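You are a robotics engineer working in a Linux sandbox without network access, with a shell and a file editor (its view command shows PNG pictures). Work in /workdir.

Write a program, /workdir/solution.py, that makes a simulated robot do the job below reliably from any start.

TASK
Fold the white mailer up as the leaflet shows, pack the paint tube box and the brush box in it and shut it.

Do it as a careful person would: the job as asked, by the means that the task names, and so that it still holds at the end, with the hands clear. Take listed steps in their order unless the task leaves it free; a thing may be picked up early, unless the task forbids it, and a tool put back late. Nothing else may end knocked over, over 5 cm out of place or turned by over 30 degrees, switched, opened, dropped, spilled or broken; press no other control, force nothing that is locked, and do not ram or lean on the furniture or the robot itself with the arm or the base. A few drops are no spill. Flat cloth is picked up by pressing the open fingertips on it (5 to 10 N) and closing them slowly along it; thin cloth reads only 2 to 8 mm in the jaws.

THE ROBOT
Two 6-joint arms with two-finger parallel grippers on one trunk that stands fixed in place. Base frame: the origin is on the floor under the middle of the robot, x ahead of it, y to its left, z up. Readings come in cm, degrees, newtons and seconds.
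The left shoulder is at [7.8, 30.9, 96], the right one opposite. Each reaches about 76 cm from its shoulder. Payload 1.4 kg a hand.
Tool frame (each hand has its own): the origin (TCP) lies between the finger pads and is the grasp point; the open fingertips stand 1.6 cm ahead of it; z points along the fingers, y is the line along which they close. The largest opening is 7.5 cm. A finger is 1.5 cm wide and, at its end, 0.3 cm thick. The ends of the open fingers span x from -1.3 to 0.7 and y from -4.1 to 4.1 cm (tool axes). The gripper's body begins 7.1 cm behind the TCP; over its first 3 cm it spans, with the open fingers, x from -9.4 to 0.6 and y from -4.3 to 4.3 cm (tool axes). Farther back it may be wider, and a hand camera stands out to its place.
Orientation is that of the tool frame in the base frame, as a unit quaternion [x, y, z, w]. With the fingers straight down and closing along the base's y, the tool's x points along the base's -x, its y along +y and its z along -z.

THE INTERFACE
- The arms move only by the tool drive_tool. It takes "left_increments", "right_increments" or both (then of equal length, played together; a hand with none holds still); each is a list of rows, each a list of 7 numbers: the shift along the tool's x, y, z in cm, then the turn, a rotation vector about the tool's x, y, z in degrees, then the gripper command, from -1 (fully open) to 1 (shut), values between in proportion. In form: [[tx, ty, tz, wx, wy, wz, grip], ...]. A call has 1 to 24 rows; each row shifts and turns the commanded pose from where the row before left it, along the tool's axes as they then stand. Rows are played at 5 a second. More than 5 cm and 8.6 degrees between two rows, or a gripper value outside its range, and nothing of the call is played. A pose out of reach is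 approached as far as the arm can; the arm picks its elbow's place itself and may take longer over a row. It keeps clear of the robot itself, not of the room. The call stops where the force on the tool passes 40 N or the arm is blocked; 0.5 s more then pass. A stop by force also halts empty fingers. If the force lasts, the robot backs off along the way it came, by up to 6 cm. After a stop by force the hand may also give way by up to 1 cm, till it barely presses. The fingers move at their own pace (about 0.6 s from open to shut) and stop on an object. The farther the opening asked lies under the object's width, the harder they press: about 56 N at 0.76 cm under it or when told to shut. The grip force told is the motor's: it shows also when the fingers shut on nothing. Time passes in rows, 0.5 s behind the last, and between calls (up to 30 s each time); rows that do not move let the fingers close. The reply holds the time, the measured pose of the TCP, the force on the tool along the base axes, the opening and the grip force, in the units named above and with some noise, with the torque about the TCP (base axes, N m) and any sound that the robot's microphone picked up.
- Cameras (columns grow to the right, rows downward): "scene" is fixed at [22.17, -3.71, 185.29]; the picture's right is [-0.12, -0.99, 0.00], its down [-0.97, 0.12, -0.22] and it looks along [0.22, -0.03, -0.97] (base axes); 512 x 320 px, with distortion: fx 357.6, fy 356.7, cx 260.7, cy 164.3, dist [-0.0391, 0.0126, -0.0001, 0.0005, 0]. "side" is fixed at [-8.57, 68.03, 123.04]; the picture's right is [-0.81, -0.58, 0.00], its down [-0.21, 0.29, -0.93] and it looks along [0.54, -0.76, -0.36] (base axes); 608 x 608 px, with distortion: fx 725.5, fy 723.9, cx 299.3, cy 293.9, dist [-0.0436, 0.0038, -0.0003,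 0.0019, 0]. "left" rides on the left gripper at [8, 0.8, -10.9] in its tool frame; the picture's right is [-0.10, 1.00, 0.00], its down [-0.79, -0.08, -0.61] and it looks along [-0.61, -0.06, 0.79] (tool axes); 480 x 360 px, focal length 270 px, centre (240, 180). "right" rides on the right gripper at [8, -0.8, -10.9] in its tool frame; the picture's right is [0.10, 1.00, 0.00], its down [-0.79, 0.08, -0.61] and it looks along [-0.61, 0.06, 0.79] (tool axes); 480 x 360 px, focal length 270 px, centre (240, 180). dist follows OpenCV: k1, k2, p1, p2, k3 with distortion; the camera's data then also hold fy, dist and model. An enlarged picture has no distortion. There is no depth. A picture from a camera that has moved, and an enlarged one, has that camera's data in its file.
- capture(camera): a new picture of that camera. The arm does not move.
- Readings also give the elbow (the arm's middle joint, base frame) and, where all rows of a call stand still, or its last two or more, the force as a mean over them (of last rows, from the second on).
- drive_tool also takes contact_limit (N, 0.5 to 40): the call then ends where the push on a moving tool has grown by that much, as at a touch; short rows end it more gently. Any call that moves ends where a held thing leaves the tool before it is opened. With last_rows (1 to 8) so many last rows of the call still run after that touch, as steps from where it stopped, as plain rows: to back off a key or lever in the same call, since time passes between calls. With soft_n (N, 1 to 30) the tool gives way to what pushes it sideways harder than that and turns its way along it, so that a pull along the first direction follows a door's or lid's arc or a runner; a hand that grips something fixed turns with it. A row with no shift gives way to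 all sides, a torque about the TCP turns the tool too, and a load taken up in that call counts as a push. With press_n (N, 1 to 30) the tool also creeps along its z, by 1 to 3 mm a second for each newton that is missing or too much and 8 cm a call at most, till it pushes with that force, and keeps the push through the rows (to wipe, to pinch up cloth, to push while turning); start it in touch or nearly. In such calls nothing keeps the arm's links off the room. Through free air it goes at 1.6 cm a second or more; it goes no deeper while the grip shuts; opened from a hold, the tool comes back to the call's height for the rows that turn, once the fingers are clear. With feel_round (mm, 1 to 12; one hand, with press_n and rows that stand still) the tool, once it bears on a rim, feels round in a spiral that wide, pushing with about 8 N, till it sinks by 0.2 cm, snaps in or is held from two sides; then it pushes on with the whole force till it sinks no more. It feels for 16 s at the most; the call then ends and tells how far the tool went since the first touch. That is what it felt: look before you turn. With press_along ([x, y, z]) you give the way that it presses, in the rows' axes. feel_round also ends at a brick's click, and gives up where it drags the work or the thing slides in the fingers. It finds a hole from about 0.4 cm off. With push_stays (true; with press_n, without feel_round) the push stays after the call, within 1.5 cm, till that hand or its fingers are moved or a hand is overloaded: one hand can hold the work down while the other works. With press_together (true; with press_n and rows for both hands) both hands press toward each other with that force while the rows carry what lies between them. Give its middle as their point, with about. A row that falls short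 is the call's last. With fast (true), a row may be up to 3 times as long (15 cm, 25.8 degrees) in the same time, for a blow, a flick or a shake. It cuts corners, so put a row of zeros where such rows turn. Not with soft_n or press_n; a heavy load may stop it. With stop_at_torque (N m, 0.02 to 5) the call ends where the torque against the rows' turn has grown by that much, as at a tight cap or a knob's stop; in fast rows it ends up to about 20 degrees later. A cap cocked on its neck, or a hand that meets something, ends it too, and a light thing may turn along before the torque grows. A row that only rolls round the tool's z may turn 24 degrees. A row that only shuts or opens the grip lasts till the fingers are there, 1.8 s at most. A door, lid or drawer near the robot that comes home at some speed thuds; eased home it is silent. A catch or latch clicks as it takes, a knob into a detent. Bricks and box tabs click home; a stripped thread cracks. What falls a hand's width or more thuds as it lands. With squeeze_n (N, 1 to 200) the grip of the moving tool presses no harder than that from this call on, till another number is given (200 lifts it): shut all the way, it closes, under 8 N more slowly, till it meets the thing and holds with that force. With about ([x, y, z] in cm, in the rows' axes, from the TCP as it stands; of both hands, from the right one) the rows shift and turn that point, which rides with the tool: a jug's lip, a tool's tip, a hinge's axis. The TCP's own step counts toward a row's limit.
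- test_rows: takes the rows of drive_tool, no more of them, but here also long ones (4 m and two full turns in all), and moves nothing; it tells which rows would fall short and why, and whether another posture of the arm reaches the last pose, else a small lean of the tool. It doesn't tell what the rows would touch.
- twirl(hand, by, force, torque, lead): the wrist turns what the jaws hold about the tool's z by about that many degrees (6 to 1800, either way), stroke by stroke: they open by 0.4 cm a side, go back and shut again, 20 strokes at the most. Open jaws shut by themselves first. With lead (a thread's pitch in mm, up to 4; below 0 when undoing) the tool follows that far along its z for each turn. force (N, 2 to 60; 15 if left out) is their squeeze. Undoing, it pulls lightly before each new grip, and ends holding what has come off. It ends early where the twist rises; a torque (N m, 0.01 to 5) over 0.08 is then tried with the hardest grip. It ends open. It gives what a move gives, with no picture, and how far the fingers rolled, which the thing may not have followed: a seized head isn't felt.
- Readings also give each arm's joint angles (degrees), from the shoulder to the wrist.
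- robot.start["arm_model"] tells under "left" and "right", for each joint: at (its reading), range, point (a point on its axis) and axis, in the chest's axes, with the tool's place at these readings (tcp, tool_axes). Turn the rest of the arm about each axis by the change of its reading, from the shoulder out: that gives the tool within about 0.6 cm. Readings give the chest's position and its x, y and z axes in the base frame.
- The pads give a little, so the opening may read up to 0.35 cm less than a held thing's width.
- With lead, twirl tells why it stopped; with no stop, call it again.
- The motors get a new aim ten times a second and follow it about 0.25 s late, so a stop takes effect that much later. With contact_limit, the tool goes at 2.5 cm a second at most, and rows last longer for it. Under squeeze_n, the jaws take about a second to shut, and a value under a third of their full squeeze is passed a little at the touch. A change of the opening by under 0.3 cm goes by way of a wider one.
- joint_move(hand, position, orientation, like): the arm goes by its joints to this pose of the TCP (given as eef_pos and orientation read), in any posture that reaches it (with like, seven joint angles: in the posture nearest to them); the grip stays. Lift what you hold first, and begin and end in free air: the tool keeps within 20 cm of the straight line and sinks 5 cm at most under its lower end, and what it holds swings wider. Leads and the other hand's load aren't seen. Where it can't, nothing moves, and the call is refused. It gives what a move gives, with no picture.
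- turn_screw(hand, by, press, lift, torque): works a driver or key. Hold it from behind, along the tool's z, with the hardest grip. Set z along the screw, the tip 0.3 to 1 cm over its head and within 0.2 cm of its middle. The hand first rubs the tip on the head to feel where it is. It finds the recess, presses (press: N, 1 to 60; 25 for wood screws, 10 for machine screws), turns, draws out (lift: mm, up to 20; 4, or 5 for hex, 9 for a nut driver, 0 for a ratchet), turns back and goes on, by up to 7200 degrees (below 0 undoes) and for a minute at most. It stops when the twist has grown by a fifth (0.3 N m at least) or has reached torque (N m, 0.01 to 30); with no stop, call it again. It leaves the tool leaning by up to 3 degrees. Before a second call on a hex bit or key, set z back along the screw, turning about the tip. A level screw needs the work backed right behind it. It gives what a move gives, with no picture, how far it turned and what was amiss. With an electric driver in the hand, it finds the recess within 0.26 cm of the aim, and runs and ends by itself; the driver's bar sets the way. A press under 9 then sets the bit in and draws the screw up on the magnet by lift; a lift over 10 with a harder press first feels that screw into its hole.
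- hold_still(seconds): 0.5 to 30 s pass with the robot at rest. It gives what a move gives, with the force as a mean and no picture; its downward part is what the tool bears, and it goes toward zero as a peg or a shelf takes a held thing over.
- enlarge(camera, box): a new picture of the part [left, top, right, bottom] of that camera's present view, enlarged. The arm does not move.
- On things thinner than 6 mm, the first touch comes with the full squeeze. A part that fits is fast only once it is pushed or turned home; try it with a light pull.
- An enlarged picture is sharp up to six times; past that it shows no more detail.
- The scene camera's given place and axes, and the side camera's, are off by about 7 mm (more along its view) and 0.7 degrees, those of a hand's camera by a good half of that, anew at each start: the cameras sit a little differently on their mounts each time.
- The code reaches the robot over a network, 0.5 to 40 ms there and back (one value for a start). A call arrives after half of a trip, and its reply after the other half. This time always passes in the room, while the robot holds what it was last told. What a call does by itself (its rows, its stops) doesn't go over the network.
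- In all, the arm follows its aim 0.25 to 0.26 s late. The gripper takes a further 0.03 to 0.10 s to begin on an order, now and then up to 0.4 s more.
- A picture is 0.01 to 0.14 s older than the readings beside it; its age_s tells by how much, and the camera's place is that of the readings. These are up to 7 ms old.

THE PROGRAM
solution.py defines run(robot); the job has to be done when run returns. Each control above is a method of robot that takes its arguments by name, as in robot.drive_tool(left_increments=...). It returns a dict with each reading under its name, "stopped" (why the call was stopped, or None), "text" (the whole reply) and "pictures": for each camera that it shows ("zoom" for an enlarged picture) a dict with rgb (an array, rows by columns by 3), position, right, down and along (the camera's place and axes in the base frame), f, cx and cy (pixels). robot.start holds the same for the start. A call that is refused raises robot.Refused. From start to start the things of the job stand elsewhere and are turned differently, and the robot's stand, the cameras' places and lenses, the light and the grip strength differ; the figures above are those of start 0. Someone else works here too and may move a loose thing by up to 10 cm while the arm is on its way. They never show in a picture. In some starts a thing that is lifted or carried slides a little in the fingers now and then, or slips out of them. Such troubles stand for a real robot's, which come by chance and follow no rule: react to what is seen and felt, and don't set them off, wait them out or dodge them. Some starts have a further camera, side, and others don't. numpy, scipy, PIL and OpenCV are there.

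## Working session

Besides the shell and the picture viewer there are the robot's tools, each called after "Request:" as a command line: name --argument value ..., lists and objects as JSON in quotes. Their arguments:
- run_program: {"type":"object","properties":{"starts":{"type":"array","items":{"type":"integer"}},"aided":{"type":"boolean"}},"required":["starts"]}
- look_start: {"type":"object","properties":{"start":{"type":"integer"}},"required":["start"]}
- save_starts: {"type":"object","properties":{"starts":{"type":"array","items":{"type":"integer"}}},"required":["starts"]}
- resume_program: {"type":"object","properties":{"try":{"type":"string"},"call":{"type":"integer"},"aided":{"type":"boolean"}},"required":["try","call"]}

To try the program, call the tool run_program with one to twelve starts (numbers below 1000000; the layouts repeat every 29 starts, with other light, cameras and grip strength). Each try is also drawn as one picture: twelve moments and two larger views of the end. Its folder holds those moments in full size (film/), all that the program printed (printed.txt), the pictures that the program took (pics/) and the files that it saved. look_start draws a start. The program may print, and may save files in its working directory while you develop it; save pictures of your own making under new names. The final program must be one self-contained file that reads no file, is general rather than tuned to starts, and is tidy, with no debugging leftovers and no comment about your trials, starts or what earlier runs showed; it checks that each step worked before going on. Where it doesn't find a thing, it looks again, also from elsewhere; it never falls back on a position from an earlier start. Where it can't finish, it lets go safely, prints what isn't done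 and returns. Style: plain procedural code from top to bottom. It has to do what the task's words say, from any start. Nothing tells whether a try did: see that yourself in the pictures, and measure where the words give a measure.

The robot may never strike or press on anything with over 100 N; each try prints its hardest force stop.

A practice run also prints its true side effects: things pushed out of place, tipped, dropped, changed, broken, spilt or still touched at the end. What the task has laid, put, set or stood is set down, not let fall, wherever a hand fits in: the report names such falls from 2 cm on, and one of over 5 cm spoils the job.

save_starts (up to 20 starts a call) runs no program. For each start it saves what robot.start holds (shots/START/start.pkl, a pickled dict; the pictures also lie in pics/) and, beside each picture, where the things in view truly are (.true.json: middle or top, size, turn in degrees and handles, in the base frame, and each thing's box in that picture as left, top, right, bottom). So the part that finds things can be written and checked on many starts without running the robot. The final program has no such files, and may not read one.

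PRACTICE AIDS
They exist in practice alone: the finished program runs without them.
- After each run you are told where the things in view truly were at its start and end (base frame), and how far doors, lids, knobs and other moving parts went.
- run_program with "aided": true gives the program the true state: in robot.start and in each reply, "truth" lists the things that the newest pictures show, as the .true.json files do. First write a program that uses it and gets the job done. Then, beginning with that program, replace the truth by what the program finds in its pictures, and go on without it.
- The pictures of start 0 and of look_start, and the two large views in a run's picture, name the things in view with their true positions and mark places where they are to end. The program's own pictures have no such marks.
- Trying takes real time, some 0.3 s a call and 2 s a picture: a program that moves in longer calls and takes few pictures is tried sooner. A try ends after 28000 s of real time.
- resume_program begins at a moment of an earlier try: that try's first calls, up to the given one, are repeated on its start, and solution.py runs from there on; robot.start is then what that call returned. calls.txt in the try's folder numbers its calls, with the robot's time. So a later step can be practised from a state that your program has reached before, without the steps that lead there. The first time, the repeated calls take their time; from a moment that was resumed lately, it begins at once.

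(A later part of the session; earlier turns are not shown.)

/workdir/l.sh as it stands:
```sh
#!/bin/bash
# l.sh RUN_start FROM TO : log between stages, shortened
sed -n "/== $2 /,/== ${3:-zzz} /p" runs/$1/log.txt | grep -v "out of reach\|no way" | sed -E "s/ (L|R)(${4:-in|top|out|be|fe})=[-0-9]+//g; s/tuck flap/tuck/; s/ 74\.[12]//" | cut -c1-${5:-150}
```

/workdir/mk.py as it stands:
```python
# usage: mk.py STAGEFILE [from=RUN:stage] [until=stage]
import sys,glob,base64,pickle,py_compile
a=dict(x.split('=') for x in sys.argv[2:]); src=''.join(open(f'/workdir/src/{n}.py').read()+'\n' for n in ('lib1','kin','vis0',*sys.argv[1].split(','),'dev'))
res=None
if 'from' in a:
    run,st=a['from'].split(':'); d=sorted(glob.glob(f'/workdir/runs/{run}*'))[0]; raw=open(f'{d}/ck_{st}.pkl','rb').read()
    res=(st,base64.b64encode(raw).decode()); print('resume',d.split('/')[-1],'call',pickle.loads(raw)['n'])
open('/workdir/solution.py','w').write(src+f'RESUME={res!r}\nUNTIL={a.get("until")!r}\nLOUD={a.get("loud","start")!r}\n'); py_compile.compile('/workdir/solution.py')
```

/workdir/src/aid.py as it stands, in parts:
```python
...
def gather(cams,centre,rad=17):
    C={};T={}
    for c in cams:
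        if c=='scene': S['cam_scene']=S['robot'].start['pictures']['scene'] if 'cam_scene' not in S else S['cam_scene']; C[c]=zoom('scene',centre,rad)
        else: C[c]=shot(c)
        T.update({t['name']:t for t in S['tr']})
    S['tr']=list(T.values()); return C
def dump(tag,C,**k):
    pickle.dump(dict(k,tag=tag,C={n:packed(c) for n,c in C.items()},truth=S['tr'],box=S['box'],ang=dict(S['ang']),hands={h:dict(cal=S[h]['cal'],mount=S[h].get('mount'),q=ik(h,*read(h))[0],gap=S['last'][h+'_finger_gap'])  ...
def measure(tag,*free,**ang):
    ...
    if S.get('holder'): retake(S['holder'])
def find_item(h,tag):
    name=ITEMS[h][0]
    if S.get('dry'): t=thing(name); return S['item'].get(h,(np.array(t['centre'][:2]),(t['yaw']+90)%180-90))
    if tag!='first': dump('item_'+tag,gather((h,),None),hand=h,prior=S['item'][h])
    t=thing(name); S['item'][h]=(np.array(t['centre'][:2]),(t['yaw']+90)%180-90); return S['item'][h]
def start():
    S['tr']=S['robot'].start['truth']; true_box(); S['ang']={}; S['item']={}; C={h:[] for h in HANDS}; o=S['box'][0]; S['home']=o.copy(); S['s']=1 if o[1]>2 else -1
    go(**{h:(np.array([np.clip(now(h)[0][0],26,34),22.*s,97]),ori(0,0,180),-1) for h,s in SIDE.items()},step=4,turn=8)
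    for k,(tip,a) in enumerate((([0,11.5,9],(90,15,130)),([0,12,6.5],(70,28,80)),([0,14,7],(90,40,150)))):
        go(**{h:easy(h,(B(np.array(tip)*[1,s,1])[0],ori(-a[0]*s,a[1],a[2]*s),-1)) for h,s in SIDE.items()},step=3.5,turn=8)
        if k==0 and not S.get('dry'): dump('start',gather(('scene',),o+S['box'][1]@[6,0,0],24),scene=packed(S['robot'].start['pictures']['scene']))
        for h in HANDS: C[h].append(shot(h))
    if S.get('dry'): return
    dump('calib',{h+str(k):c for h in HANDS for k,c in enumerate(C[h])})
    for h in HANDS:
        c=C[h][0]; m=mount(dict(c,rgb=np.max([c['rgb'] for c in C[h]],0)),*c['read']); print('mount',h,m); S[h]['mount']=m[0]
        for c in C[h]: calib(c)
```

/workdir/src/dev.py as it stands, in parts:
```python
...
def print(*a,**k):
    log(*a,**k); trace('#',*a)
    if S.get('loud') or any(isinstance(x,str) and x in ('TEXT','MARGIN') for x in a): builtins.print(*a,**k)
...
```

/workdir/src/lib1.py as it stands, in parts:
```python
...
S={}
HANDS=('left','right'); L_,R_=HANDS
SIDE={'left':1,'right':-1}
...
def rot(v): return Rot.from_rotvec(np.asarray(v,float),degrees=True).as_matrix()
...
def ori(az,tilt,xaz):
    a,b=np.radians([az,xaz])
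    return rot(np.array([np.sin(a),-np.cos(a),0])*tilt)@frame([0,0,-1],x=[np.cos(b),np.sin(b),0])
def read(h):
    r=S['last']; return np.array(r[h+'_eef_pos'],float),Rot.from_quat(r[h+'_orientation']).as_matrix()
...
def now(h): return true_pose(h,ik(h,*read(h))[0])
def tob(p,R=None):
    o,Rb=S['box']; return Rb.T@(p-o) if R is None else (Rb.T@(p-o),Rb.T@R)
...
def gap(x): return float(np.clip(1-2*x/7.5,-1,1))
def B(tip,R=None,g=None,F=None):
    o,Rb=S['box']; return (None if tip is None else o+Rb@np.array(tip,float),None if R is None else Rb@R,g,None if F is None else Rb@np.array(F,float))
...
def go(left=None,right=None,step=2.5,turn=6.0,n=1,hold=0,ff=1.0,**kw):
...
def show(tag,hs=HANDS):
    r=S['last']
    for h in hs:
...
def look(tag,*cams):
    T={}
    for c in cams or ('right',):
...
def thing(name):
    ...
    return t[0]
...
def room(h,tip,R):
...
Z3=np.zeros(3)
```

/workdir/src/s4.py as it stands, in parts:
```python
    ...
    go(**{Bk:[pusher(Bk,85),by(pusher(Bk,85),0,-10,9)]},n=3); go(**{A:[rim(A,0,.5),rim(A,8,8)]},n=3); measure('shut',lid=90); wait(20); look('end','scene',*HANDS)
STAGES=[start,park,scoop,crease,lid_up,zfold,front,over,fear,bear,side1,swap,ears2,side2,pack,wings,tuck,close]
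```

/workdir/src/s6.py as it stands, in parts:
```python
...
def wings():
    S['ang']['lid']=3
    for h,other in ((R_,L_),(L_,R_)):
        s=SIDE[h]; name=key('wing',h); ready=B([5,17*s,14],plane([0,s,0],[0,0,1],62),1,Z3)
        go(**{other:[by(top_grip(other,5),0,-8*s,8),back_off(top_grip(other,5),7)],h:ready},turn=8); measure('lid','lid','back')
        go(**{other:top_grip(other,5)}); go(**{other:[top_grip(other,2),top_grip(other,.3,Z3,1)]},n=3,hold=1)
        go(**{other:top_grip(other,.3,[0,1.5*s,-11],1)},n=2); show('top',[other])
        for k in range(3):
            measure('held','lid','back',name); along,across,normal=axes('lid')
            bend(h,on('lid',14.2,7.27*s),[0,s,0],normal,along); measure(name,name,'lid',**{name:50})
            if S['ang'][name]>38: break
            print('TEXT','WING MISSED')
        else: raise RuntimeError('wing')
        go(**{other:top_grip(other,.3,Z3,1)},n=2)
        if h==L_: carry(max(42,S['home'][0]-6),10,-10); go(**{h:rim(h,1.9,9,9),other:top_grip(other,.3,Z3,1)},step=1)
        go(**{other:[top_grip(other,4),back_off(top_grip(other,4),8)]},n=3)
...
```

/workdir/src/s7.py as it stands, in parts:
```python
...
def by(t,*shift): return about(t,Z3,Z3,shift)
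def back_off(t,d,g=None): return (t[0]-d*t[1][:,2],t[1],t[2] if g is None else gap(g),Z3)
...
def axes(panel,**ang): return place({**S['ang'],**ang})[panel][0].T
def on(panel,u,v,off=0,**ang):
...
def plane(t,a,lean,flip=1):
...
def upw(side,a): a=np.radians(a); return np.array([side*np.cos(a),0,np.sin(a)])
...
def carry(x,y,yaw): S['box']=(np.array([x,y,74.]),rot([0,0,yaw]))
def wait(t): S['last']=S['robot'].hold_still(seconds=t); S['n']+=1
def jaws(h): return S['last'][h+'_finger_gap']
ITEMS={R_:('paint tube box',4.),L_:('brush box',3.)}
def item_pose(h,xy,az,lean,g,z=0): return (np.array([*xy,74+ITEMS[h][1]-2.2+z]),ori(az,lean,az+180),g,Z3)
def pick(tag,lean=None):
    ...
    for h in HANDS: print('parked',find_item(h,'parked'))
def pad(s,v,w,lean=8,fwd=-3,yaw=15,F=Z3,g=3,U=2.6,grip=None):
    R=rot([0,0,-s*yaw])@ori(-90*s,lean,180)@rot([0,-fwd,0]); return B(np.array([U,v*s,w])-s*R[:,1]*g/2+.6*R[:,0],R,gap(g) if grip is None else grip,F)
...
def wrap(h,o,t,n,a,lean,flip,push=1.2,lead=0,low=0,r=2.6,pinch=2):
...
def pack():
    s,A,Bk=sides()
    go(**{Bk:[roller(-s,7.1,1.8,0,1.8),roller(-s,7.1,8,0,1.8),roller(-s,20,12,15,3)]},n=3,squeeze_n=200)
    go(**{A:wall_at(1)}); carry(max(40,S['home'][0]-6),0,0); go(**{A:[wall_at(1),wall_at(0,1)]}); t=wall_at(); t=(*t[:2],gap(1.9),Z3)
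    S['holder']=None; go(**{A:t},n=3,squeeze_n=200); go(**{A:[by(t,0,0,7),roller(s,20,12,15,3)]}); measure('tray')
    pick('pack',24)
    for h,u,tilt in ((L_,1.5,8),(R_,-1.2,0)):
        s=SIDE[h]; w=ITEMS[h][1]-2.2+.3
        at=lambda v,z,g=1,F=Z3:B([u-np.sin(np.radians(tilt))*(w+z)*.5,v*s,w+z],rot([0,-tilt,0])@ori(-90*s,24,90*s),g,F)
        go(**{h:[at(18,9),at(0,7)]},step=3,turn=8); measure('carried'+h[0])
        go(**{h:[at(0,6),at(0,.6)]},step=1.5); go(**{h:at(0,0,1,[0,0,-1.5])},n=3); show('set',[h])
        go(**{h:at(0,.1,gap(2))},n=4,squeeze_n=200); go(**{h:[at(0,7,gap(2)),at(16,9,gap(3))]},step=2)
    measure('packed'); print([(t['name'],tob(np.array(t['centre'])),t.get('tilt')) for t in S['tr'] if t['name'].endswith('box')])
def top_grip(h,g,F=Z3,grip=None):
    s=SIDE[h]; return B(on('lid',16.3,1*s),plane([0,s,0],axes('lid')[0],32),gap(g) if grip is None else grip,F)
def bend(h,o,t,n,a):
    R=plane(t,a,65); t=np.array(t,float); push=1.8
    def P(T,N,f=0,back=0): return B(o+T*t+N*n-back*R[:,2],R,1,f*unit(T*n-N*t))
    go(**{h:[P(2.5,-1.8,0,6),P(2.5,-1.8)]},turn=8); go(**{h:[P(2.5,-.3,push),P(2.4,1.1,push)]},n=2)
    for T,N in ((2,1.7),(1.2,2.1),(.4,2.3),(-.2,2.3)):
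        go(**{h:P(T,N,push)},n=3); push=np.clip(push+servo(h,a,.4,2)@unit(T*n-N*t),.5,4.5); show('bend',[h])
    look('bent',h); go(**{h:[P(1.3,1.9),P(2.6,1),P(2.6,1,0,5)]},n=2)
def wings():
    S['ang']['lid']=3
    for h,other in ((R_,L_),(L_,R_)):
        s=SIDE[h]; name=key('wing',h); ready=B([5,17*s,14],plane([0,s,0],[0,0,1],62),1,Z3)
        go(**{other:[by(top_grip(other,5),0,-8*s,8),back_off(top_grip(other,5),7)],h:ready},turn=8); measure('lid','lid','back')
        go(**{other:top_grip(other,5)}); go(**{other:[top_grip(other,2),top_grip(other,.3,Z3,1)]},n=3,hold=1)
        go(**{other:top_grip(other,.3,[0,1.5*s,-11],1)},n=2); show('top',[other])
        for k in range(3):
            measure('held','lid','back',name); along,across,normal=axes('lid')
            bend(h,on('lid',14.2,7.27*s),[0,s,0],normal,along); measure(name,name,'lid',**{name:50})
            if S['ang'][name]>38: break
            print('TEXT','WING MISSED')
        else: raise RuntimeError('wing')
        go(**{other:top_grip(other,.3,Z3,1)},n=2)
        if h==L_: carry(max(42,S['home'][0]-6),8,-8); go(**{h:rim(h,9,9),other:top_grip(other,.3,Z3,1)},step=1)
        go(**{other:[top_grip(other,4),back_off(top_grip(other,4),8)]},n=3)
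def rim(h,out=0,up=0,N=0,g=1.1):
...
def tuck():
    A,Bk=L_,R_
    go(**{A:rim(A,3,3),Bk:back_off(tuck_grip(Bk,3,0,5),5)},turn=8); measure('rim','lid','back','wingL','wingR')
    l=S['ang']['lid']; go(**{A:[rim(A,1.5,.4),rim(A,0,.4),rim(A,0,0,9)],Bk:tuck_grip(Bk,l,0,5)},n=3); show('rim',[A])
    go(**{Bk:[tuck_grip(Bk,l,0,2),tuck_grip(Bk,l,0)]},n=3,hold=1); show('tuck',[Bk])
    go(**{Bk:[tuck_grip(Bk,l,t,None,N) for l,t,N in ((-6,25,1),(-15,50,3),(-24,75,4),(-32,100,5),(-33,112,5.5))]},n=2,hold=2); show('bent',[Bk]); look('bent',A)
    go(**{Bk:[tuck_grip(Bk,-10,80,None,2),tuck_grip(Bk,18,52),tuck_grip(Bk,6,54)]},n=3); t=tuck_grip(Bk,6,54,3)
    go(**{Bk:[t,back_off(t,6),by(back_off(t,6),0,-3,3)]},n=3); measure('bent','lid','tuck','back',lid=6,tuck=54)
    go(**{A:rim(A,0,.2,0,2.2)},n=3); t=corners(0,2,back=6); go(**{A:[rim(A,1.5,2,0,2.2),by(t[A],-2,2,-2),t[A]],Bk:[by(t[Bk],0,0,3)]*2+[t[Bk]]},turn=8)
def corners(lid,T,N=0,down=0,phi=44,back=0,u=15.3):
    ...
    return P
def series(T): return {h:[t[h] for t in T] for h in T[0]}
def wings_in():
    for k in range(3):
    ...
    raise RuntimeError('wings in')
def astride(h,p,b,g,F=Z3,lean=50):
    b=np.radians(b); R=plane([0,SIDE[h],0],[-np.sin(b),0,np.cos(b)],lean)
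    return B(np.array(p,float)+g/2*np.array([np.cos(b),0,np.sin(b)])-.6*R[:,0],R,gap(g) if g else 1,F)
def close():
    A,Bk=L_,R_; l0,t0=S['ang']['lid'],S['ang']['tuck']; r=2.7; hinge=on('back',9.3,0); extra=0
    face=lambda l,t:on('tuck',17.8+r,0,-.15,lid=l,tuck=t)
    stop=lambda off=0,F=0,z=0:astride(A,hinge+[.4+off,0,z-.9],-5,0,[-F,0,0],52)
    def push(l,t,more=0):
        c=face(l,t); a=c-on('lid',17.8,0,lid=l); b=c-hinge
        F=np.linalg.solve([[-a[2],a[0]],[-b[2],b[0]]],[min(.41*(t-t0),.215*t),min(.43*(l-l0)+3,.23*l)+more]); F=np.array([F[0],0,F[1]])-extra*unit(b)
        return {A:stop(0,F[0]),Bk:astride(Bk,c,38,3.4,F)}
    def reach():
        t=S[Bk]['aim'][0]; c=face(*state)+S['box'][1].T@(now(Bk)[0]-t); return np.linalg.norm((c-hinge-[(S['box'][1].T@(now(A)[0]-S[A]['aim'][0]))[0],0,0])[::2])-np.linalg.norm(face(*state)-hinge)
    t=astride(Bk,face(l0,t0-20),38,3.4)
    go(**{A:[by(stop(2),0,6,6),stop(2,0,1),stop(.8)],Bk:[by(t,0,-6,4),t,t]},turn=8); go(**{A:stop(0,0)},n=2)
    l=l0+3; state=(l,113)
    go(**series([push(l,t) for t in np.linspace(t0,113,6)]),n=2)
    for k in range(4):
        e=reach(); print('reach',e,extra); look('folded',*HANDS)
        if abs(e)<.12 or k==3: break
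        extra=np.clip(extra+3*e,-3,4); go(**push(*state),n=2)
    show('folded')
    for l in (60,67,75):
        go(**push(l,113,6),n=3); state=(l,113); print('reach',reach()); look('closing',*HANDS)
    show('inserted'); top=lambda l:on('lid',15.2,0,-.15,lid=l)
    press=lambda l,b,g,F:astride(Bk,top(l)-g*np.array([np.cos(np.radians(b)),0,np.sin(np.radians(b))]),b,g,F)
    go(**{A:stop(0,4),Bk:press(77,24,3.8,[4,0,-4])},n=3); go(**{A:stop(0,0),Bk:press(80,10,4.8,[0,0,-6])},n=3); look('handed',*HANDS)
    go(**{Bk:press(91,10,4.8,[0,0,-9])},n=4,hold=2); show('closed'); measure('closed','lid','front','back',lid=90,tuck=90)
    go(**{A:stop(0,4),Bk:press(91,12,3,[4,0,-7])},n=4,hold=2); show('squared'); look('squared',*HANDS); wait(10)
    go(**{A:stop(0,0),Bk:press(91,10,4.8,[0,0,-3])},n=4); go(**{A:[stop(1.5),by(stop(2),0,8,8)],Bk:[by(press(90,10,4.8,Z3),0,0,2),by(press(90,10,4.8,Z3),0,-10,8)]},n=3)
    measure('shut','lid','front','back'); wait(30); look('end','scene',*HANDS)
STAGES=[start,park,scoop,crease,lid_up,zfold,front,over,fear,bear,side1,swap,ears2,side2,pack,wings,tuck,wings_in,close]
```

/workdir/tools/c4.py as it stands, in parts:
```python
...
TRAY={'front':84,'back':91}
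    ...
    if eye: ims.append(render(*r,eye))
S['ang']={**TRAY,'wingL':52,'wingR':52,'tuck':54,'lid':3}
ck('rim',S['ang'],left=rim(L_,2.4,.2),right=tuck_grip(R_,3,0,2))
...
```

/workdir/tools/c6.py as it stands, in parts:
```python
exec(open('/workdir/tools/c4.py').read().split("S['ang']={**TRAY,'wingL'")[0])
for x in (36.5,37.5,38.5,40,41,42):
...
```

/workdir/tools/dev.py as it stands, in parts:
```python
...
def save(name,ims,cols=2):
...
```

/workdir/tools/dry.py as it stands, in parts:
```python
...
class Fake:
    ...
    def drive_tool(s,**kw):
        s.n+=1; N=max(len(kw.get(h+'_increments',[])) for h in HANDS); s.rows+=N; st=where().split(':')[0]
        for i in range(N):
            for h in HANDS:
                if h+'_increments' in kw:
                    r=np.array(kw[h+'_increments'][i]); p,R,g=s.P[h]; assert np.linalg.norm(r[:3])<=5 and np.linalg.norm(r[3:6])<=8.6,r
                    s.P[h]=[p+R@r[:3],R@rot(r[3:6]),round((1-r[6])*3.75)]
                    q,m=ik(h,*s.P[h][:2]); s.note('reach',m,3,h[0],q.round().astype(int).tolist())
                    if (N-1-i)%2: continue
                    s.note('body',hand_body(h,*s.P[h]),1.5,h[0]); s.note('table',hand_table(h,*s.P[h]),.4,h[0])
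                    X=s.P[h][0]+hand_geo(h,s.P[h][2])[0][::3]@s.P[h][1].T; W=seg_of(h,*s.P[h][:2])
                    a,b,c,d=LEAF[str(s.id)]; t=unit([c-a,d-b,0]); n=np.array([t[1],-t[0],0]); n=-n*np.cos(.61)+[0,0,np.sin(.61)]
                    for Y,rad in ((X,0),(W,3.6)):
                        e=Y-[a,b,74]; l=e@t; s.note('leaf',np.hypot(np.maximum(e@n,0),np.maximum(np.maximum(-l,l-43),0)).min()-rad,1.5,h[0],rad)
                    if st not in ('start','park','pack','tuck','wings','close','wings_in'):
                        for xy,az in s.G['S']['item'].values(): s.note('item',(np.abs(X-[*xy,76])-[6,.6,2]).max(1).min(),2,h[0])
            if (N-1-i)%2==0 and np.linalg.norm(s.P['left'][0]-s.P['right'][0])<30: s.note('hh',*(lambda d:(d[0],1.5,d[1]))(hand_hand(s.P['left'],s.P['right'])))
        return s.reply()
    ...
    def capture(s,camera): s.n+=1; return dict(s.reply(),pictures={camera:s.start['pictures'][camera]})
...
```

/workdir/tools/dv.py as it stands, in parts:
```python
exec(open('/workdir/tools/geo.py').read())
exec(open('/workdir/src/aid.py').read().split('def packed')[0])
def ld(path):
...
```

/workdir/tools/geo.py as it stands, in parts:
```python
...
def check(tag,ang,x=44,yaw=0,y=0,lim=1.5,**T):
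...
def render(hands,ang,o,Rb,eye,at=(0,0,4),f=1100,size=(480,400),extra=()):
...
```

```bash
cd /workdir; ./l.sh 056_start4 tuck | head -14 | cut -c1-120; ./l.sh 056_start7 tuck | head -14| cut -c1-120; ./l.sh 056_start0 tuck | head -14| cut -c1-120; ./l.sh 056_start15 tuck | head -14| cut -c1-120;  ./l.sh 056_start11 tuck | head -14| cut -c1-120; grep -h "bent.*wing\|wing[LR] " runs/056_start{0,4,7,11,15}/log.txt | grep -o "bent\|wing[LR]\|[LR]wing=[0-9]*" | tr '\n' ' '
```

```text
== tuck at call 294, t=423
297 wings Lwing=49 Rwing=50 tuck=56 @41.7 7.3 y-7 t0
299 squeezed l tip [ 1.9  5.1 10.4] err [-0.1 -0.8  0.2] F [ 1  1 -1] g 3.36
299 squeezed r tip [ 2.2 -5.1 10.5] err [0.1 0.8 0.4] F [-1 -1  1] g 3.27
300 squeezed l tip [ 1.8  5.6 10.4] err [-0.2 -0.3  0.3] F [-2  0  0] g 3.36
300 squeezed r tip [ 2.  -5.7 10.1] err [-0.1  0.2 -0.1] F [-1  1  0] g 3.27
301 squeezed l tip [ 2.   5.6 10.3] err [-0.1 -0.3  0.2] F [-2  0  0] g 3.36
301 squeezed r tip [ 2.  -5.7 10. ] err [-0.   0.2 -0.1] F [ 0  0 -1] g 3.27
303 squeezed back=86 Lwing=49 Rwing=50 tuck=55 @36.6 7.5 y-7 t0
304 entered l tip [-1.1  5.7  8.2] err [-0.2 -0.2  0.1] F [1 1 0] g 3.36
304 entered r tip [-1.1 -5.8  7.9] err [-0.1  0.1 -0.1] F [1 1 0] g 3.27
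306 entered back=86 Lwing=49 Rwing=50 tuck=55 @33.9 8.1 y-6 t0
309 deeper back=86 Lwing=49 lid=2 Rwing=50 @33.7 8.1 y-7 t0
313 in back=86 Lwing=49 Rwing=50 tuck=55 @33.7 8.1 y-7 t0
== tuck at call 310, t=445
313 wings Lwing=48 Rwing=47 tuck=56 @41.1 7.9 y-11 t0
315 squeezed l tip [ 1.8  5.1 10.4] err [-0.1 -0.8  0.3] F [2 0 0] g 3.24
315 squeezed r tip [ 1.8 -5.1 10.4] err [-0.1  0.8  0.2] F [ 0 -1  0] g 3.28
316 squeezed l tip [ 1.9  5.7 10.2] err [-0.1 -0.2  0.1] F [2 1 0] g 3.24
316 squeezed r tip [ 1.6 -5.7 10. ] err [-0.3  0.3 -0.1] F [ 0  0 -1] g 3.28
317 squeezed l tip [ 1.9  5.8 10.3] err [-0.1 -0.2  0.1] F [-1 -1  0] g 3.24
317 squeezed r tip [ 1.7 -5.8 10.1] err [-0.3  0.2 -0. ] F [-1  0 -2] g 3.28
319 squeezed back=87 Lwing=50 Rwing=47 tuck=55 @36.2 8.9 y-12 t0
320 entered l tip [-1.   5.8  8.3] err [-0.1 -0.1  0.2] F [2 1 1] g 3.24
320 entered r tip [-1.4 -5.8  7.8] err [-0.5  0.1 -0.3] F [1 1 0] g 3.28
322 entered back=87 Lwing=50 Rwing=47 tuck=55 @33.5 9.4 y-12 t0
325 deeper back=87 Lwing=50 Rwing=47 @33.4 9.4 y-12 t0
329 in back=87 Lwing=50 Rwing=47 tuck=55 @33.4 9.4 y-12 t0
== tuck at call 299, t=420
302 wings Lwing=48 Rwing=52 tuck=59 @42.0 7.3 y-10 t0
MARGIN left -5.149782421640282 [ 8.  61.3 47.3 75.9 65.3 35.5]
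306 squeezed l tip [ 2.2  7.3 10.2] err [-0.3  1.4 -0. ] F [2 6 2] g 3.4
306 squeezed r tip [ 4.4 -6.3 12. ] err [ 2.  -0.4  1.8] F [ 1 -8  5] g 3.31
307 squeezed l tip [ 1.3  6.8 10. ] err [-1.2  0.9 -0.2] F [-2  8  1] g 3.4
307 squeezed r tip [ 4.6 -5.9 11.9] err [2.1 0.  1.8] F [ 1 -8  4] g 3.3
308 squeezed l tip [ 1.   6.7 10. ] err [-1.4  0.8 -0.1] F [-5  6 -1] g 3.39
308 squeezed r tip [ 4.7 -5.8 11.9] err [2.2 0.2 1.8] F [ 3 -7  3] g 3.3
310 squeezed back=80 Lwing=48 Rwing=94 tuck=59 @38.2 6.4 74.7 y18 t6
311 entered l tip [-1.4  4.2  8.5] err [-0.4 -1.8  0.5] F [1 1 0] g 3.33
311 entered r tip [-0.5 -3.7  9.6] err [0.5 2.3 1.6] F [1 1 0] g 3.29
313 entered back=80 Lwing=48 Rwing=57 tuck=59 @28.7 9.1 76.2 y17 t29
314 TEXT ['heard: thud, thud']
== tuck at call 329, t=448
332 wings Lwing=40 Rwing=47 tuck=54 @41.5 7.3 y-9 t0
334 squeezed l tip [ 2.1  5.1 10.5] err [ 0.  -0.8  0.4] F [2 0 0] g 3.24
334 squeezed r tip [ 1.6 -5.1 10.2] err [-0.4  0.8  0.1] F [-1 -1 -1] g 3.32
335 squeezed l tip [ 2.1  5.7 10.3] err [ 0.1 -0.3  0.2] F [1 0 0] g 3.24
335 squeezed r tip [ 1.5 -5.5 10. ] err [-0.5  0.4 -0.1] F [0 1 0] g 3.32
336 squeezed l tip [ 2.1  5.7 10.3] err [ 0.  -0.2  0.2] F [ 1  1 -1] g 3.24
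336 squeezed r tip [ 1.5 -5.5 10. ] err [-0.6  0.4 -0.1] F [1 1 0] g 3.3
338 squeezed back=86 Lwing=48 Rwing=47 tuck=54 @36.4 7.7 y-13 t0
339 entered l tip [-1.   5.8  7.9] err [-0.1 -0.1 -0.1] F [1 0 0] g 3.24
339 entered r tip [-1.8 -5.8  7.7] err [-0.8  0.1 -0.4] F [2 1 0] g 3.31
341 entered back=86 Lwing=48 Rwing=47 tuck=53 @33.9 7.5 y-21 t0
344 deeper back=86 Lwing=45 lid=3 Rwing=47 tuck=53 @33.4 7.1 y-23 t0
348 in back=86 Lwing=45 Rwing=47 tuck=53 @33.2 7.0 y-23 t0
== tuck at call 308, t=430
311 wings Lwing=47 Rwing=49 tuck=55 @41.3 7.3 y-8 t0
MARGIN left -3.7280606012628823 [ 6.3 60.3 50.2 75.8 62.4 38.1]
313 squeezed l tip [ 2.3  5.  10.2] err [-0.2 -0.9  0.1] F [ 2  0 -1] g 3.35
313 squeezed r tip [ 2.6 -5.  10.5] err [0.2 0.9 0.3] F [ 0 -1  0] g 3.3
314 squeezed l tip [ 2.2  5.7 10.2] err [-0.3 -0.2 -0. ] F [0 0 0] g 3.35
314 squeezed r tip [ 2.4 -5.6 10.2] err [-0.   0.4  0. ] F [0 0 0] g 3.3
315 squeezed l tip [ 2.4  5.6 10.1] err [-0.  -0.3 -0.1] F [0 0 0] g 3.35
315 squeezed r tip [ 2.4 -5.7 10.2] err [-0.1  0.2  0.1] F [-2  0  0] g 3.3
317 squeezed back=80 Lwing=47 Rwing=50 tuck=55 @35.6 7.7 y-8 t0
318 entered l tip [-1.2  5.6  7.8] err [-0.3 -0.3 -0.2] F [1 1 0] g 3.35
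318 entered r tip [-1.1 -5.8  7.9] err [-0.1  0.1 -0.1] F [2 0 0] g 3.3
320 entered back=80 Lwing=47 Rwing=49 tuck=55 @32.8 8.4 y-7 t0
323 deeper back=80 Lwing=47 lid=4 Rwing=49 @32.6 8.4 y-7 t0
bent Rwing=104 wingR Rwing=52 bent Lwing=99 Rwing=52 wingL Lwing=48 Rwing=52 bent Lwing=48 Rwing=52 bent Lwing=48 Rwing=52 bent Rwing=101 wingR Rwing=50 bent Lwing=99 Rwing=50 wingL Lwing=49 Rwing=50 bent Lwing=49 Rwing=50 bent Lwing=49 Rwing=50 bent Rwing=96 wingR Rwing=47 bent Lwing=101 Rwing=47 wingL Lwing=50 Rwing=47 bent Lwing=50 Rwing=47 bent Lwing=47 Rwing=47 bent Rwing=101 wingR Rwing=50 bent Lwing=96 Rwing=50 wingL Lwing=47 Rwing=50 bent Lwing=47 Rwing=49 bent Lwing=47 Rwing=49 bent Rwing=96 wingR Rwing=47 bent Lwing=20 Rwing=47 wingL Lwing=10 Rwing=47 bent Lwing=99 Rwing=47 wingL Lwing=48 Rwing=47 bent Lwing=48 Rwing=47 bent Lwing=40 Rwing=47 
```

```bash
cd /workdir && grep -v "^#" runs/056_start2/trace.txt | awk '$1>=15 && $1<=24' | cut -c1-170; echo; grep -v "^#" runs/056_start0/trace.txt | awk '$1>=205 && $1<=222' | cut -c1-170; ./l.sh 056_start11 side2 pack | cut -c1-170; grep -v "^#" runs/056_start11/trace.txt | awk '$1>=205 && $1<=226' | cut -c1-170;  ./l.sh 056_start7 ears2 side2 | cut -c1-140
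```

```text
15 l [-9.8 26.   0.8] e[-0.  0. -0.] F[0 1 1] g4.01 r [ 16.1 -11.7   1.4] e[-0.2 -0.  -0.4] F[1 0 0] g4.01
16 l [-9.7 26.1  0.9] e[0.1 0.  0.1] F[-1 -1  1] g1.11 r [ 16.5 -11.6   2. ] e[0.2 0.1 0.2] F[ 3  2 -1] g1.11
17 l [-9.7 26.   4.7] e[ 0.  -0.1 -0.1] F[ 0 -1 -2] g1.11 r [ 16.  -11.8   5.2] e[-0.3 -0.2 -0.6] F[ 1  0 -2] g1.11
21 l [-7.4 33.6  1. ] e[-0.3 -0.1 -0.3] F[1 0 1] g1.11 r [ 21.6 -38.9   4. ] e[0.8 0.1 1.7] F[-1 -1  6] g0.00
22 l [-6.9 33.8  1. ] e[0.2 0.1 0.2] F[-1  1  2] g1.11 r [ 21.6 -38.8   3.9] e[0.8 0.3 2.1] F[-3 -1  9] g0.00
23 l [-7.5 33.6  0.7] e[-0.4 -0.1 -0.1] F[-2 -1  1] g4.00 r [ 20.7 -39.    1.6] e[-0.   0.1 -0.2] F[-1 -1  0] g4.01
24 l [-7.1 33.5  8.7] e[ 0.1 -0.2 -0.1] F[-1  0 -1] g4.00 r [ 20.6 -39.1   9.5] e[-0.2 -0.  -0.3] F[ 0 -1  0] g4.01

205 l [14.3 35.5  1.1] e[-0.2  0.1  0.3] F[ 0  0 -1] g4.00 r [ 17.2 -35.4   2. ] e[-0.1  0.2  0.2] F[0 0 0] g4.06
206 l [14.9 35.3  1.2] e[ 0.3 -0.   0.4] F[-2 -1  0] g1.13 r [ 17.2 -35.8   2. ] e[-0.2 -0.2  0.2] F[-1  1  0] g1.10
207 l [14.2 35.4  9.9] e[-0.4  0.1  0.1] F[ 0  0 -1] g1.10 r [ 16.9 -35.4  10.6] e[-0.5  0.1 -0.2] F[-1 -1 -2] g1.10
208 l [0.6 0.2 8.1] e[-0.4  0.2 -0. ] F[-1  2 -1] g1.10 r [ 16.9 -35.3  10.7] e[-0.4  0.2 -0.1] F[ 0  0 -1] g1.10
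212 l [1.3 0.  2. ] e[-0.1  0.   0.3] F[0 1 0] g1.10 r [ 16.8 -35.2  10.7] e[-0.4  0.2 -0.1] F[ 0  0 -1] g1.10
213 l [ 1.3 -0.   1.9] e[-0.1 -0.   0.8] F[-1  1  5] g1.10 r [ 16.8 -35.2  10.7] e[-0.4  0.2 -0.1] F[ 0  0 -1] g1.10
214 l [1.4 0.2 1.3] e[-0.1  0.2  0.1] F[0 1 0] g2.01 r [ 16.8 -35.2  10.7] e[-0.4  0.2 -0.1] F[0 0 0] g1.10
215 l [ 0.6 16.  10.3] e[-0.1  0.   0.2] F[2 0 0] g3.02 r [ 16.9 -35.2  10.7] e[-0.4  0.2 -0.1] F[ 0  1 -1] g1.10
219 l [ 0.6 16.  10.2] e[-0.2  0.   0.1] F[0 0 0] g3.02 r [-0.5 -0.2  9.1] e[ 0.7 -0.2 -0. ] F[-1 -1  0] g0.01
== side2 at call 202, t=314
210 tray back=85 @39.9 0.2 y-8 t0
216 TEXT ['stopped in row 4 (left hand): the held thing left the tool; the commanded pose is now the measured one']
216 STOP l tip [ 7.7 47.5  9.8] err [-0. -0.  0.] F [ 0 -1 -1] g 0.0
216 STOP r tip [ 19.3 -33.6  10.5] err [-0.1 -0.  -0.3] F [0 0 0] g 1.13
STOP cmd [np.float64(1.10951378144999), np.float64(1.4536956870448072)]
218 stop back=85 @39.9 0.2 y-8 t0
picked [0.0, 1.13]
223 carriedl back=85 front=81 @39.9 0.2 y-8 t0
225 set l tip [1.2 0.3 0.8] err [-0.3  0.3 -0.3] F [0 0 3] g 0.0
231 carriedr back=85 front=81 @39.6 0.1 y-8 t0
233 set r tip [-1.3 -0.4  2.2] err [-0.1 -0.4  0.1] F [-1 -1  5] g 1.14
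238 packed @39.6 0.1 y-8 t0
[('paint tube box', array([-1.5, -1.1,  2.3]), 90), ('brush box', array([ 7.9, 47.5,  1.5]), 90)]
== pack at call 238, t=357
205 l [ 5.1 11.1 11.7] e[0.1 0.5 0. ] F[1 1 0] g3.02 r [-0.3 -9.   2. ] e[-0.2 -1.1 -0.2] F[-2 -4  7] g0.90
206 l [ 4.9 10.8 11.7] e[-0.1  0.2  0.1] F[ 0  0 -1] g3.03 r [ 0.1 -7.9  2.2] e[0.1 0.1 0. ] F[-1  0  0] g1.89
207 l [ 4.9 10.8 11.7] e[-0.1  0.2  0.1] F[0 0 0] g3.03 r [  0.3 -21.3  11.9] e[0.1 0.2 0.3] F[0 0 0] g3.01
211 l [ 7.5 47.7  7.7] e[-0.2  0.2 -0.1] F[-3  0  0] g5.03 r [ 19.4 -33.5   9.1] e[-0.   0.1  0.3] F[-1  0  0] g4.99
214 l [ 7.7 47.5  0.8] e[-0.1 -0.1  0. ] F[0 1 1] g4.03 r [ 19.6 -33.5   2.1] e[0.1 0.1 0.3] F[ 0 -1  0] g3.97
215 l [ 7.6 47.7  0.8] e[-0.2  0.1  0. ] F[-1  0  0] g1.13 r [ 19.4 -33.5   1.8] e[-0.   0.1  0. ] F[-1  1  0] g1.13
219 l [ 7.8 47.4 10.1] e[ 0.  -0.2  0.3] F[1 0 0] g0.00 r [ 19.3 -33.8  10.9] e[-0.2 -0.2  0.1] F[ 1  0 -1] g1.13
220 l [1. 0. 8.] e[ 0.1  0.  -0.1] F[-2  1  0] g0.00 r [ 19.3 -33.8  10.9] e[-0.1 -0.2  0.1] F[ 0  0 -1] g1.13
224 l [ 1.4 -0.2  1.8] e[ 0.  -0.2  0.1] F[0 0 0] g0.00 r [ 19.3 -33.8  10.9] e[-0.1 -0.2  0.1] F[-1 -1  0] g1.13
225 l [1.2 0.3 0.8] e[-0.3  0.3 -0.3] F[0 0 3] g0.00 r [ 19.3 -33.8  10.9] e[-0.1 -0.2  0.1] F[ 0  1 -1] g1.13
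226 l [1.4 0.  1.1] e[-0.   0.  -0.1] F[ 0 -1  0] g2.00 r [ 19.4 -33.8  11. ] e[-0.1 -0.2  0.2] F[0 0 0] g1.13
== ears2 at call 194, t=308
201 under back=87 front=85 @40.0 -10.2 74.3 y-9 t1
206 TEXT ['stopped in row 6 (left hand): the held thing left the tool; the commanded pose is now the measured one']
206 STOP l tip [0.6 7.6 2.9] err [ 0.4 -0.4  0.5] F [1 0 1] g 1.78
206 STOP r tip [ 0.6 -8.4  1.7] err [-0.3 -0.3 -0.2] F [0 1 0] g 0.89
STOP cmd [np.float64(0.49095939924886)]
208 stop @39.5 -10.4 74.4 y-9 t1
209 pinched l tip [0.4 7.9 2.6] err [ 0.2 -0.   0.1] F [ 2 -3  0] g 0.88
210  ['heard: click']
210 dragged l tip [0.  7.8 2.1] err [-0.2 -0.2  0.6] F [-2  0 12] g 0.92
== side2 at call 211, t=332
```

```bash
cd /workdir && cp src/s7.py src/s8.py && python3 - <<'E'
s=open('src/s8.py').read()
def rep(a,b,n=1):
    global s
    assert s.count(a)>=1,a
    s=s.replace(a,b)
def between(a,b,new):
    global s
    i=s.index(a); j=s.index(b,i); s=s[:i]+new+s[j:]
between("def item_pose(","def pad(",'''def grasp_size(h): return (1.2,ITEMS[h][1]-2.2) if S['item'][h][2] else (ITEMS[h][1],.55)
def item_pose(h,xy,az,lean,g,z=0): return (np.array([*xy,74+grasp_size(h)[1]+z]),ori(az,lean,az+180),g,Z3)
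def fetch(h,lift,lean=None):
    for k in range(3):
        xy,az,_=S['item'][h]; wide=gap(grasp_size(h)[0]+3)
        tilt=lean or next((a for a in range(18,50,3) if min(room(h,*item_pose(h,xy,az,a,0,z)[:2]) for z in (0,8))>2),45)
        go(**{h:item_pose(h,xy,az,tilt,-1,7)},step=3.5,turn=8,squeeze_n=200); seen=find_item(h,'near')
        if np.linalg.norm(seen[0]-xy)<2 and abs(seen[1]-az)<20: break
    xy,az,_=seen; wide=gap(grasp_size(h)[0]+3)
    go(**{h:[item_pose(h,xy,az,tilt,wide,3.5),item_pose(h,xy,az,tilt,wide)]},n=3)
    go(**{h:(None,None,1)},n=5,squeeze_n=25); go(**{h:item_pose(h,xy,az,tilt,1,lift)}); return tilt
def holds(h): return abs(jaws(h)-grasp_size(h)[0])<.4 or S.get('dry')
def lost(h):
    print('TEXT','ITEM LOST',h,jaws(h)); p,R=now(h); go(**{h:(np.array([*p[:2],max(p[2],85)]),R,-1,Z3)},squeeze_n=200); find_item(h,'lost')
def park():
    x0,y0=S['home'][:2]
    for h,y in ((L_,max(y0+34,35)),(R_,-36)):
        spot=np.array([np.clip(x0+14,50,54),y]); find_item(h,'first')
        for k in range(4):
            tilt=fetch(h,3.5)
            if holds(h): go(**{h:item_pose(h,spot,0,tilt,1,3.5)},step=3)
            if holds(h): break
            lost(h)
        else: raise RuntimeError('park')
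        go(**{h:[item_pose(h,spot,0,tilt,1,.6),item_pose(h,spot,0,tilt,1)]},n=3); wide=gap(grasp_size(h)[0]+2.8)
        go(**{h:(None,None,wide)},n=3,squeeze_n=200); go(**{h:item_pose(h,spot,0,tilt,wide,8)}); S['item'][h]=(spot,0,S['item'][h][2]); print('parked',find_item(h,'parked'))
''')
between("    pick('pack',24)","    measure('packed')",'''    for h,u,tilt in ((L_,1.5,8),(R_,-1.3,0)):
        s=SIDE[h]
        def at(v,z,g=1,F=Z3): w=grasp_size(h)[1]+.3+z; return B([u-np.sin(np.radians(tilt))*w*.5,v*s,w],rot([0,-tilt,0])@ori(-90*s,24,90*s),g,F)
        for k in range(4):
            fetch(h,4,24)
            if holds(h): go(**{h:[at(22,4.5),at(15,7.5),at(0,7.5)]},step=3,turn=8)
            if holds(h): break
            lost(h)
        else: raise RuntimeError('pack')
        measure('carried'+h[0]); wide=gap(grasp_size(h)[0]+.8)
        go(**{h:[at(0,6),at(0,.6)]},step=1.5); go(**{h:at(0,0,1,[0,0,-1.5])},n=3); show('set',[h])
        go(**{h:at(0,.1,wide)},n=4,squeeze_n=200); go(**{h:[at(0,7,wide),at(16,9,wide)]},step=2)
''')
between('def bend(','def wings(','')
rep("""bend(h,on('lid',14.2,7.27*s),[0,s,0],normal,along); measure(name,name,'lid',**{name:50})
            if S['ang'][name]>38: break""","""measure(name,name,'lid',**{name:98 if wrap(h,on('lid',13.6,7.27*s),[0,s,0],normal,along,65,1,1.8) else 20})
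            if S['ang'][name]>86: break""")
rep("carry(max(42,S['home'][0]-6),8,-8)","carry(max(42,S['home'][0]-6),10,-10)")
between("    go(**{A:rim(A,0,.2,0,2.2)},n=3)","def astride(","def series(T): return {h:[t[h] for t in T] for h in T[0]}\n")
between("def close(","STAGES=",'''def fork(lid,tuck,r2=2,N=0,loose=0):
    p=on('tuck',20.6,0,-.15-loose,lid=lid,tuck=tuck); d=on('lid',17.8-r2,0,-.15-loose,lid=lid)-p
    return astride(R_,p,np.degrees(np.arctan2(d[2],d[0])),np.linalg.norm(d),-N*axes('lid',lid=lid)[0],54)
def press(lid,b,g,F=Z3): return astride(R_,on('lid',15.8,0,-.15,lid=lid)-g*upw(1,b),b,g,F,54)
def backstop(off=0,F=0,z=0): return astride(L_,on('back',9.3,0)+[.4+off,0,z-.9],-5,0,[-F,0,0],52)
def close():
    A,Bk=L_,R_; l,t=S['ang']['lid'],S['ang']['tuck']; up=90-S['ang']['back']; T=fork(l+3,t,1.2,0,.8)
    go(**{Bk:[back_off(T,5),T]},turn=8)
    go(**{Bk:[fork(l+8,t,1.3,.5),fork(up+15,70,1.7,2.2),fork(up+22,84,2,3.5)]},n=3); show('knee',[Bk]); look('knee',A)
    go(**{Bk:fork(up+28,84,2,3.5)},n=2); go(**{A:rim(A,0,.2,0,2.2)},n=3)
    go(**{A:[rim(A,1.8,1.6,0,2.2),by(backstop(2),0,11,3),by(backstop(2),0,5,1)]},turn=8); measure('knee','lid','back','tuck',lid=up+28,tuck=84)
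    go(**{A:[backstop(1.5),backstop(.3)]}); show('backed')
    for l,t,N in ((40,96,4.5),(52,110,5.5),(60,110,5.5),(66,110,5.5),(72,110,5)):
        T=fork(up+l,t,2,N); go(**{A:backstop(0,N*np.sin(np.radians(l))-1.5),Bk:T},n=3); show('fork',[Bk]); look('closing',A)
    go(**{A:backstop(0,2),Bk:press(up+77,18,3.4,[2.5,0,-3])},n=3); go(**{A:backstop(),Bk:press(up+81,10,4.8,[0,0,-5])},n=3); look('handed',*HANDS)
    go(**{Bk:press(up+91,10,4.8,[0,0,-8])},n=4,hold=2); show('closed'); measure('closed','lid','front','back',lid=90,tuck=90)
    up=90-S['ang']['back']; go(**{A:backstop(0,5),Bk:press(up+91,14,2.8,[5,0,-7])},n=4,hold=2); show('squared'); look('squared',*HANDS); wait(12)
    T=press(up+90,10,4.8); go(**{A:backstop(),Bk:press(up+91,10,4.8,[0,0,-3])},n=4); go(**{A:[backstop(1.5),by(backstop(2),0,8,8)],Bk:[by(T,0,0,2),by(T,0,-10,8)]},n=3)
    measure('shut','lid','front','back'); wait(30); look('end','scene',*HANDS)
''')
rep("wings,tuck,wings_in,close]","wings,tuck,close]")
open('src/s8.py','w').write(s)
a=open('src/aid.py').read()
i=a.index("def find_item"); j=a.index("def start(")
a=a[:i]+'''def find_item(h,tag):
    name=ITEMS[h][0]
    if S.get('dry'): t=thing(name); return S['item'].setdefault(h,(np.array(t['centre'][:2]),(t['yaw']+90)%180-90,True))
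    if tag=='first': S['tr']=S['robot'].start['truth']
    else:
        C=gather((h,),None); S['n']+=1
        r=S['robot'].capture(camera='scene') if tag=='lost' else None
        if r: C['scene']=r['pictures']['scene']; S['tr']+=r['truth']
        dump('item_'+tag,C,hand=h,prior=S['item'][h]); S['n']-=not r
    t=thing(name); S['item'][h]=(np.array(t['centre'][:2]),(t['yaw']+90)%180-90,t['tilt']>45); return S['item'][h]
'''+a[j:]
open('src/aid.py','w').write(a)
E
sed -i "s/for xy,az in s.G/for xy,az,_ in s.G/" tools/dry.py; python3 mk.py aid,s8 loud=none && python3 tools/dry.py 0 2 7 && cat > tools/c7.py <<'E'
exec(open('/workdir/tools/c4.py').read().split("S['ang']={**TRAY,'wingL'")[0].replace('s6.py','s8.py'))
def ck(tag,ang,eye=None,**T):
    S['ang']={**TRAY,**ang}; o,Rb=S['box']
    r=check(tag,S['ang'],o[0],YAW,o[1],.9,**{h:(*tob(t[0],t[1]),max(.3,(1-t[2])*3.75)) for h,t in T.items()})
    if eye: ims.append(render(*r,eye,at=(0,0,7),f=1000))
YAW=-10; carry(42,10,YAW)
for l,t,f in ((6,54,lambda:fork(9,54,1.2,0,.8)),(14,54,lambda:fork(14,54,1.3)),(26,84,lambda:fork(26,84)),(32,84,lambda:fork(32,84)),(56,110,lambda:fork(56,110)),(70,110,lambda:fork(70,110)),(76,110,lambda:fork(76,110)),(81,100,lambda:press(81,18,3.4)),(85,96,lambda:press(85,10,4.8)),(94,88,lambda:press(94,14,2.8))):
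    ang={**TRAY,'back':86,'wingL':95,'wingR':95,'tuck':t,'lid':l}; S['ang']=ang
    ck('l%d'%l,ang,(-10,-60,12) if l in(76,94) else None,right=f(),left=rim(L_) if l<30 else backstop()); print('   gap %.2f'%((1-f()[2])*3.75))
save('a',ims)
E
python3 tools/c7.py
```

```text
start 0 [41.1 -4.9] rows 1396 calls 225
   side2:0 hh 1.4 wrists
   close:6 hh 0.3 f-1_2/f-1_1
   close:8 hh 1.2 body/f-1_1
   close:12 reach 2.3 l [3, 58, 51, 86, 39, -101]
start 2 [48.6  7.9] rows 1395 calls 225
   crease:4 table 0.3 r
   crease:6 table 0.3 r
   close:2 reach 0.0 r [23, 77, 14, 76, 24, -23]
   close:5 reach 2.6 l [0, 66, 47, 85, 40, -107]
   close:6 hh 0.3 f-1_2/f-1_1
   close:8 hh 1.2 body/f-1_1
   close:12 reach 0.3 l [3, 60, 46, 88, 39, -101]
start 7 [28.4  5. ] rows 1420 calls 231
   side2:0 hh 1.2 wrists
   close:6 hh 0.3 f-1_2/f-1_1
   close:8 hh 1.2 body/f-1_1
   close:12 reach 2.3 l [3, 58, 51, 86, 39, -101]
l6 | r room 2.3 tab 12.2 lid:0.4(f-1_0) tuck:0.4(f+1_0) | l room 15.7 tab 5.9 fearL:0.6(f+1_0) outerL:0.2(f+1_0) topL:-0.1(f-1_0) innerL:-0.1(f-1_0) | hh 9.2 body/f+1_0
   gap 4.49
l14 | r room 8.9 tab 11.7 lid:0.0(f-1_0) tuck:0.0(f+1_0) | l room 15.7 tab 5.9 fearL:0.6(f+1_0) outerL:0.2(f+1_0) topL:-0.1(f-1_0) innerL:-0.1(f-1_0) | hh 8.7 body/f+1_0
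   gap 3.85
l26 | r room 14.6 tab 10.9 lid:-0.0(f-1_0) tuck:-0.0(f+1_0) | l room 15.7 tab 5.9 fearL:0.6(f+1_0) outerL:0.2(f+1_0) topL:-0.1(f-1_0) innerL:-0.1(f-1_0) | hh 8.2 body/f+1_0
   gap 3.81
l32 | r room 16.1 tab 10.6 lid:-0.0(f-1_0) tuck:-0.0(f+1_0) | l room 10.9 tab 4.4 back:-0.1(f-1_0) lid:-0.1(body) tuck:0.7(body) wingL:-0.1(body) | hh 0.2 f-1_2/f-1_1
   gap 3.81
l56 | r room 14.9 tab 8.0 lid:0.0(f-1_0) tuck:0.0(f+1_0) | l room 10.9 tab 4.4 back:-0.1(f-1_0) lid:-0.1(f-1_0) | hh 3.3 f-1_0/f-1_0
   gap 3.07
l70 | r room 11.1 tab 6.3 lid:0.0(f-1_0) tuck:0.0(f+1_0) | l room 10.9 tab 4.4 back:-0.1(f-1_0) lid:-0.1(f-1_0) | hh 3.6 f-1_0/f-1_0
   gap 3.07
l76 | r room 9.9 tab 5.4 front:0.3(f+1_0) lid:0.0(f-1_0) tuck:0.0(f+1_0) | l room 10.9 tab 4.4 back:-0.1(f-1_0) lid:-0.1(f-1_0) | hh 3.7 f-1_0/f-1_0
   gap 3.07
l81 | r room 15.9 tab 5.7 lid:-0.0(f-1_0) | l room 10.9 tab 4.4 back:-0.1(f-1_0) lid:-0.1(f-1_0) | hh 4.2 body/body
   gap 3.40
l85 | r room 17.1 tab 5.4 lid:-0.0(f-1_0) | l room 10.9 tab 4.4 back:-0.1(f-1_0) lid:-0.1(f-1_0) | hh 3.3 body/f-1_3
   gap 4.80
l94 | r room 16.8 tab 4.5 front:0.2(f+1_0) lid:-0.0(f-1_0) tuck:0.6(f+1_0) | l room 10.9 tab 4.4 back:-0.1(f-1_0) lid:-0.1(f-1_0) | hh 3.6 body/body
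   gap 2.80
```

```bash
cd /workdir && python3 - <<'E'
s=open('src/s8.py').read()
s=s.replace("def backstop(off=0,F=0,z=0): return astride(L_,on('back',9.3,0)+[.4+off,0,z-.9],-5,0,[-F,0,0],52)","def backstop(off=0,F=0): return B(on('back',9.3,0)+[.4+off,0,-.7],plane([0,1,0],upw(1,85),46,-1),1,[-F,0,0])")
open('src/s8.py','w').write(s)
E
python3 mk.py aid,s8 loud=none && python3 tools/dry.py 0 2 && python3 tools/c7.py | grep -v gap | sed 's/.*| l room/l room/' | tail -7
```

```text
start 0 [41.1 -4.9] rows 1399 calls 225
   side2:0 hh 1.4 wrists
start 2 [48.6  7.9] rows 1398 calls 225
   crease:4 table 0.3 r
   crease:6 table 0.3 r
   close:2 reach 0.0 r [23, 77, 14, 76, 24, -23]
l room 10.9 tab 2.6 back:-0.1(f+1_0) lid:-0.1(f+1_1) tuck:0.8(body) bearL:-0.1(f+1_2) outerL:-0.1(f+1_2) topL:-0.1(f+1_2) innerL:-0.1(f+1_2) wingL:-0.1(f+1_2) | hh 2.4 cam/f-1_3
l room 10.9 tab 2.6 back:-0.1(f+1_0) lid:-0.1(f+1_0) bearL:-0.1(f+1_2) outerL:-0.1(f+1_2) topL:-0.1(f+1_2) innerL:-0.1(f+1_2) wingL:-0.1(f+1_2) | hh 3.8 f+1_0/f-1_0
l room 10.9 tab 2.6 back:-0.1(f+1_0) lid:-0.1(f+1_0) bearL:-0.1(f+1_2) outerL:-0.1(f+1_2) topL:-0.1(f+1_2) innerL:-0.1(f+1_2) wingL:-0.1(f+1_2) | hh 3.9 f+1_0/f-1_0
l room 10.9 tab 2.6 back:-0.1(f+1_0) lid:-0.1(f+1_1) bearL:-0.1(f+1_2) outerL:-0.1(f+1_2) topL:-0.1(f+1_2) innerL:-0.1(f+1_2) wingL:-0.1(f+1_2) | hh 3.9 f+1_0/f-1_0
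l room 10.9 tab 2.6 back:-0.1(f+1_0) lid:-0.1(f+1_1) bearL:-0.1(f+1_2) outerL:-0.1(f+1_2) topL:-0.1(f+1_2) innerL:-0.1(f+1_2) wingL:-0.1(f+1_2) | hh 5.2 f+1_0/f-1_0
l room 10.9 tab 2.6 back:-0.1(f+1_0) lid:-0.1(f+1_0) bearL:-0.1(f+1_2) outerL:-0.1(f+1_2) topL:-0.1(f+1_2) innerL:-0.1(f+1_2) wingL:-0.1(f+1_2) | hh 5.5 f+1_2/f-1_0
l room 10.9 tab 2.6 back:-0.1(f+1_0) lid:-0.1(f+1_1) bearL:-0.1(f+1_2) outerL:-0.1(f+1_2) topL:-0.1(f+1_2) innerL:-0.1(f+1_2) wingL:-0.0(f+1_1) | hh 5.7 f+1_1/f-1_0
```

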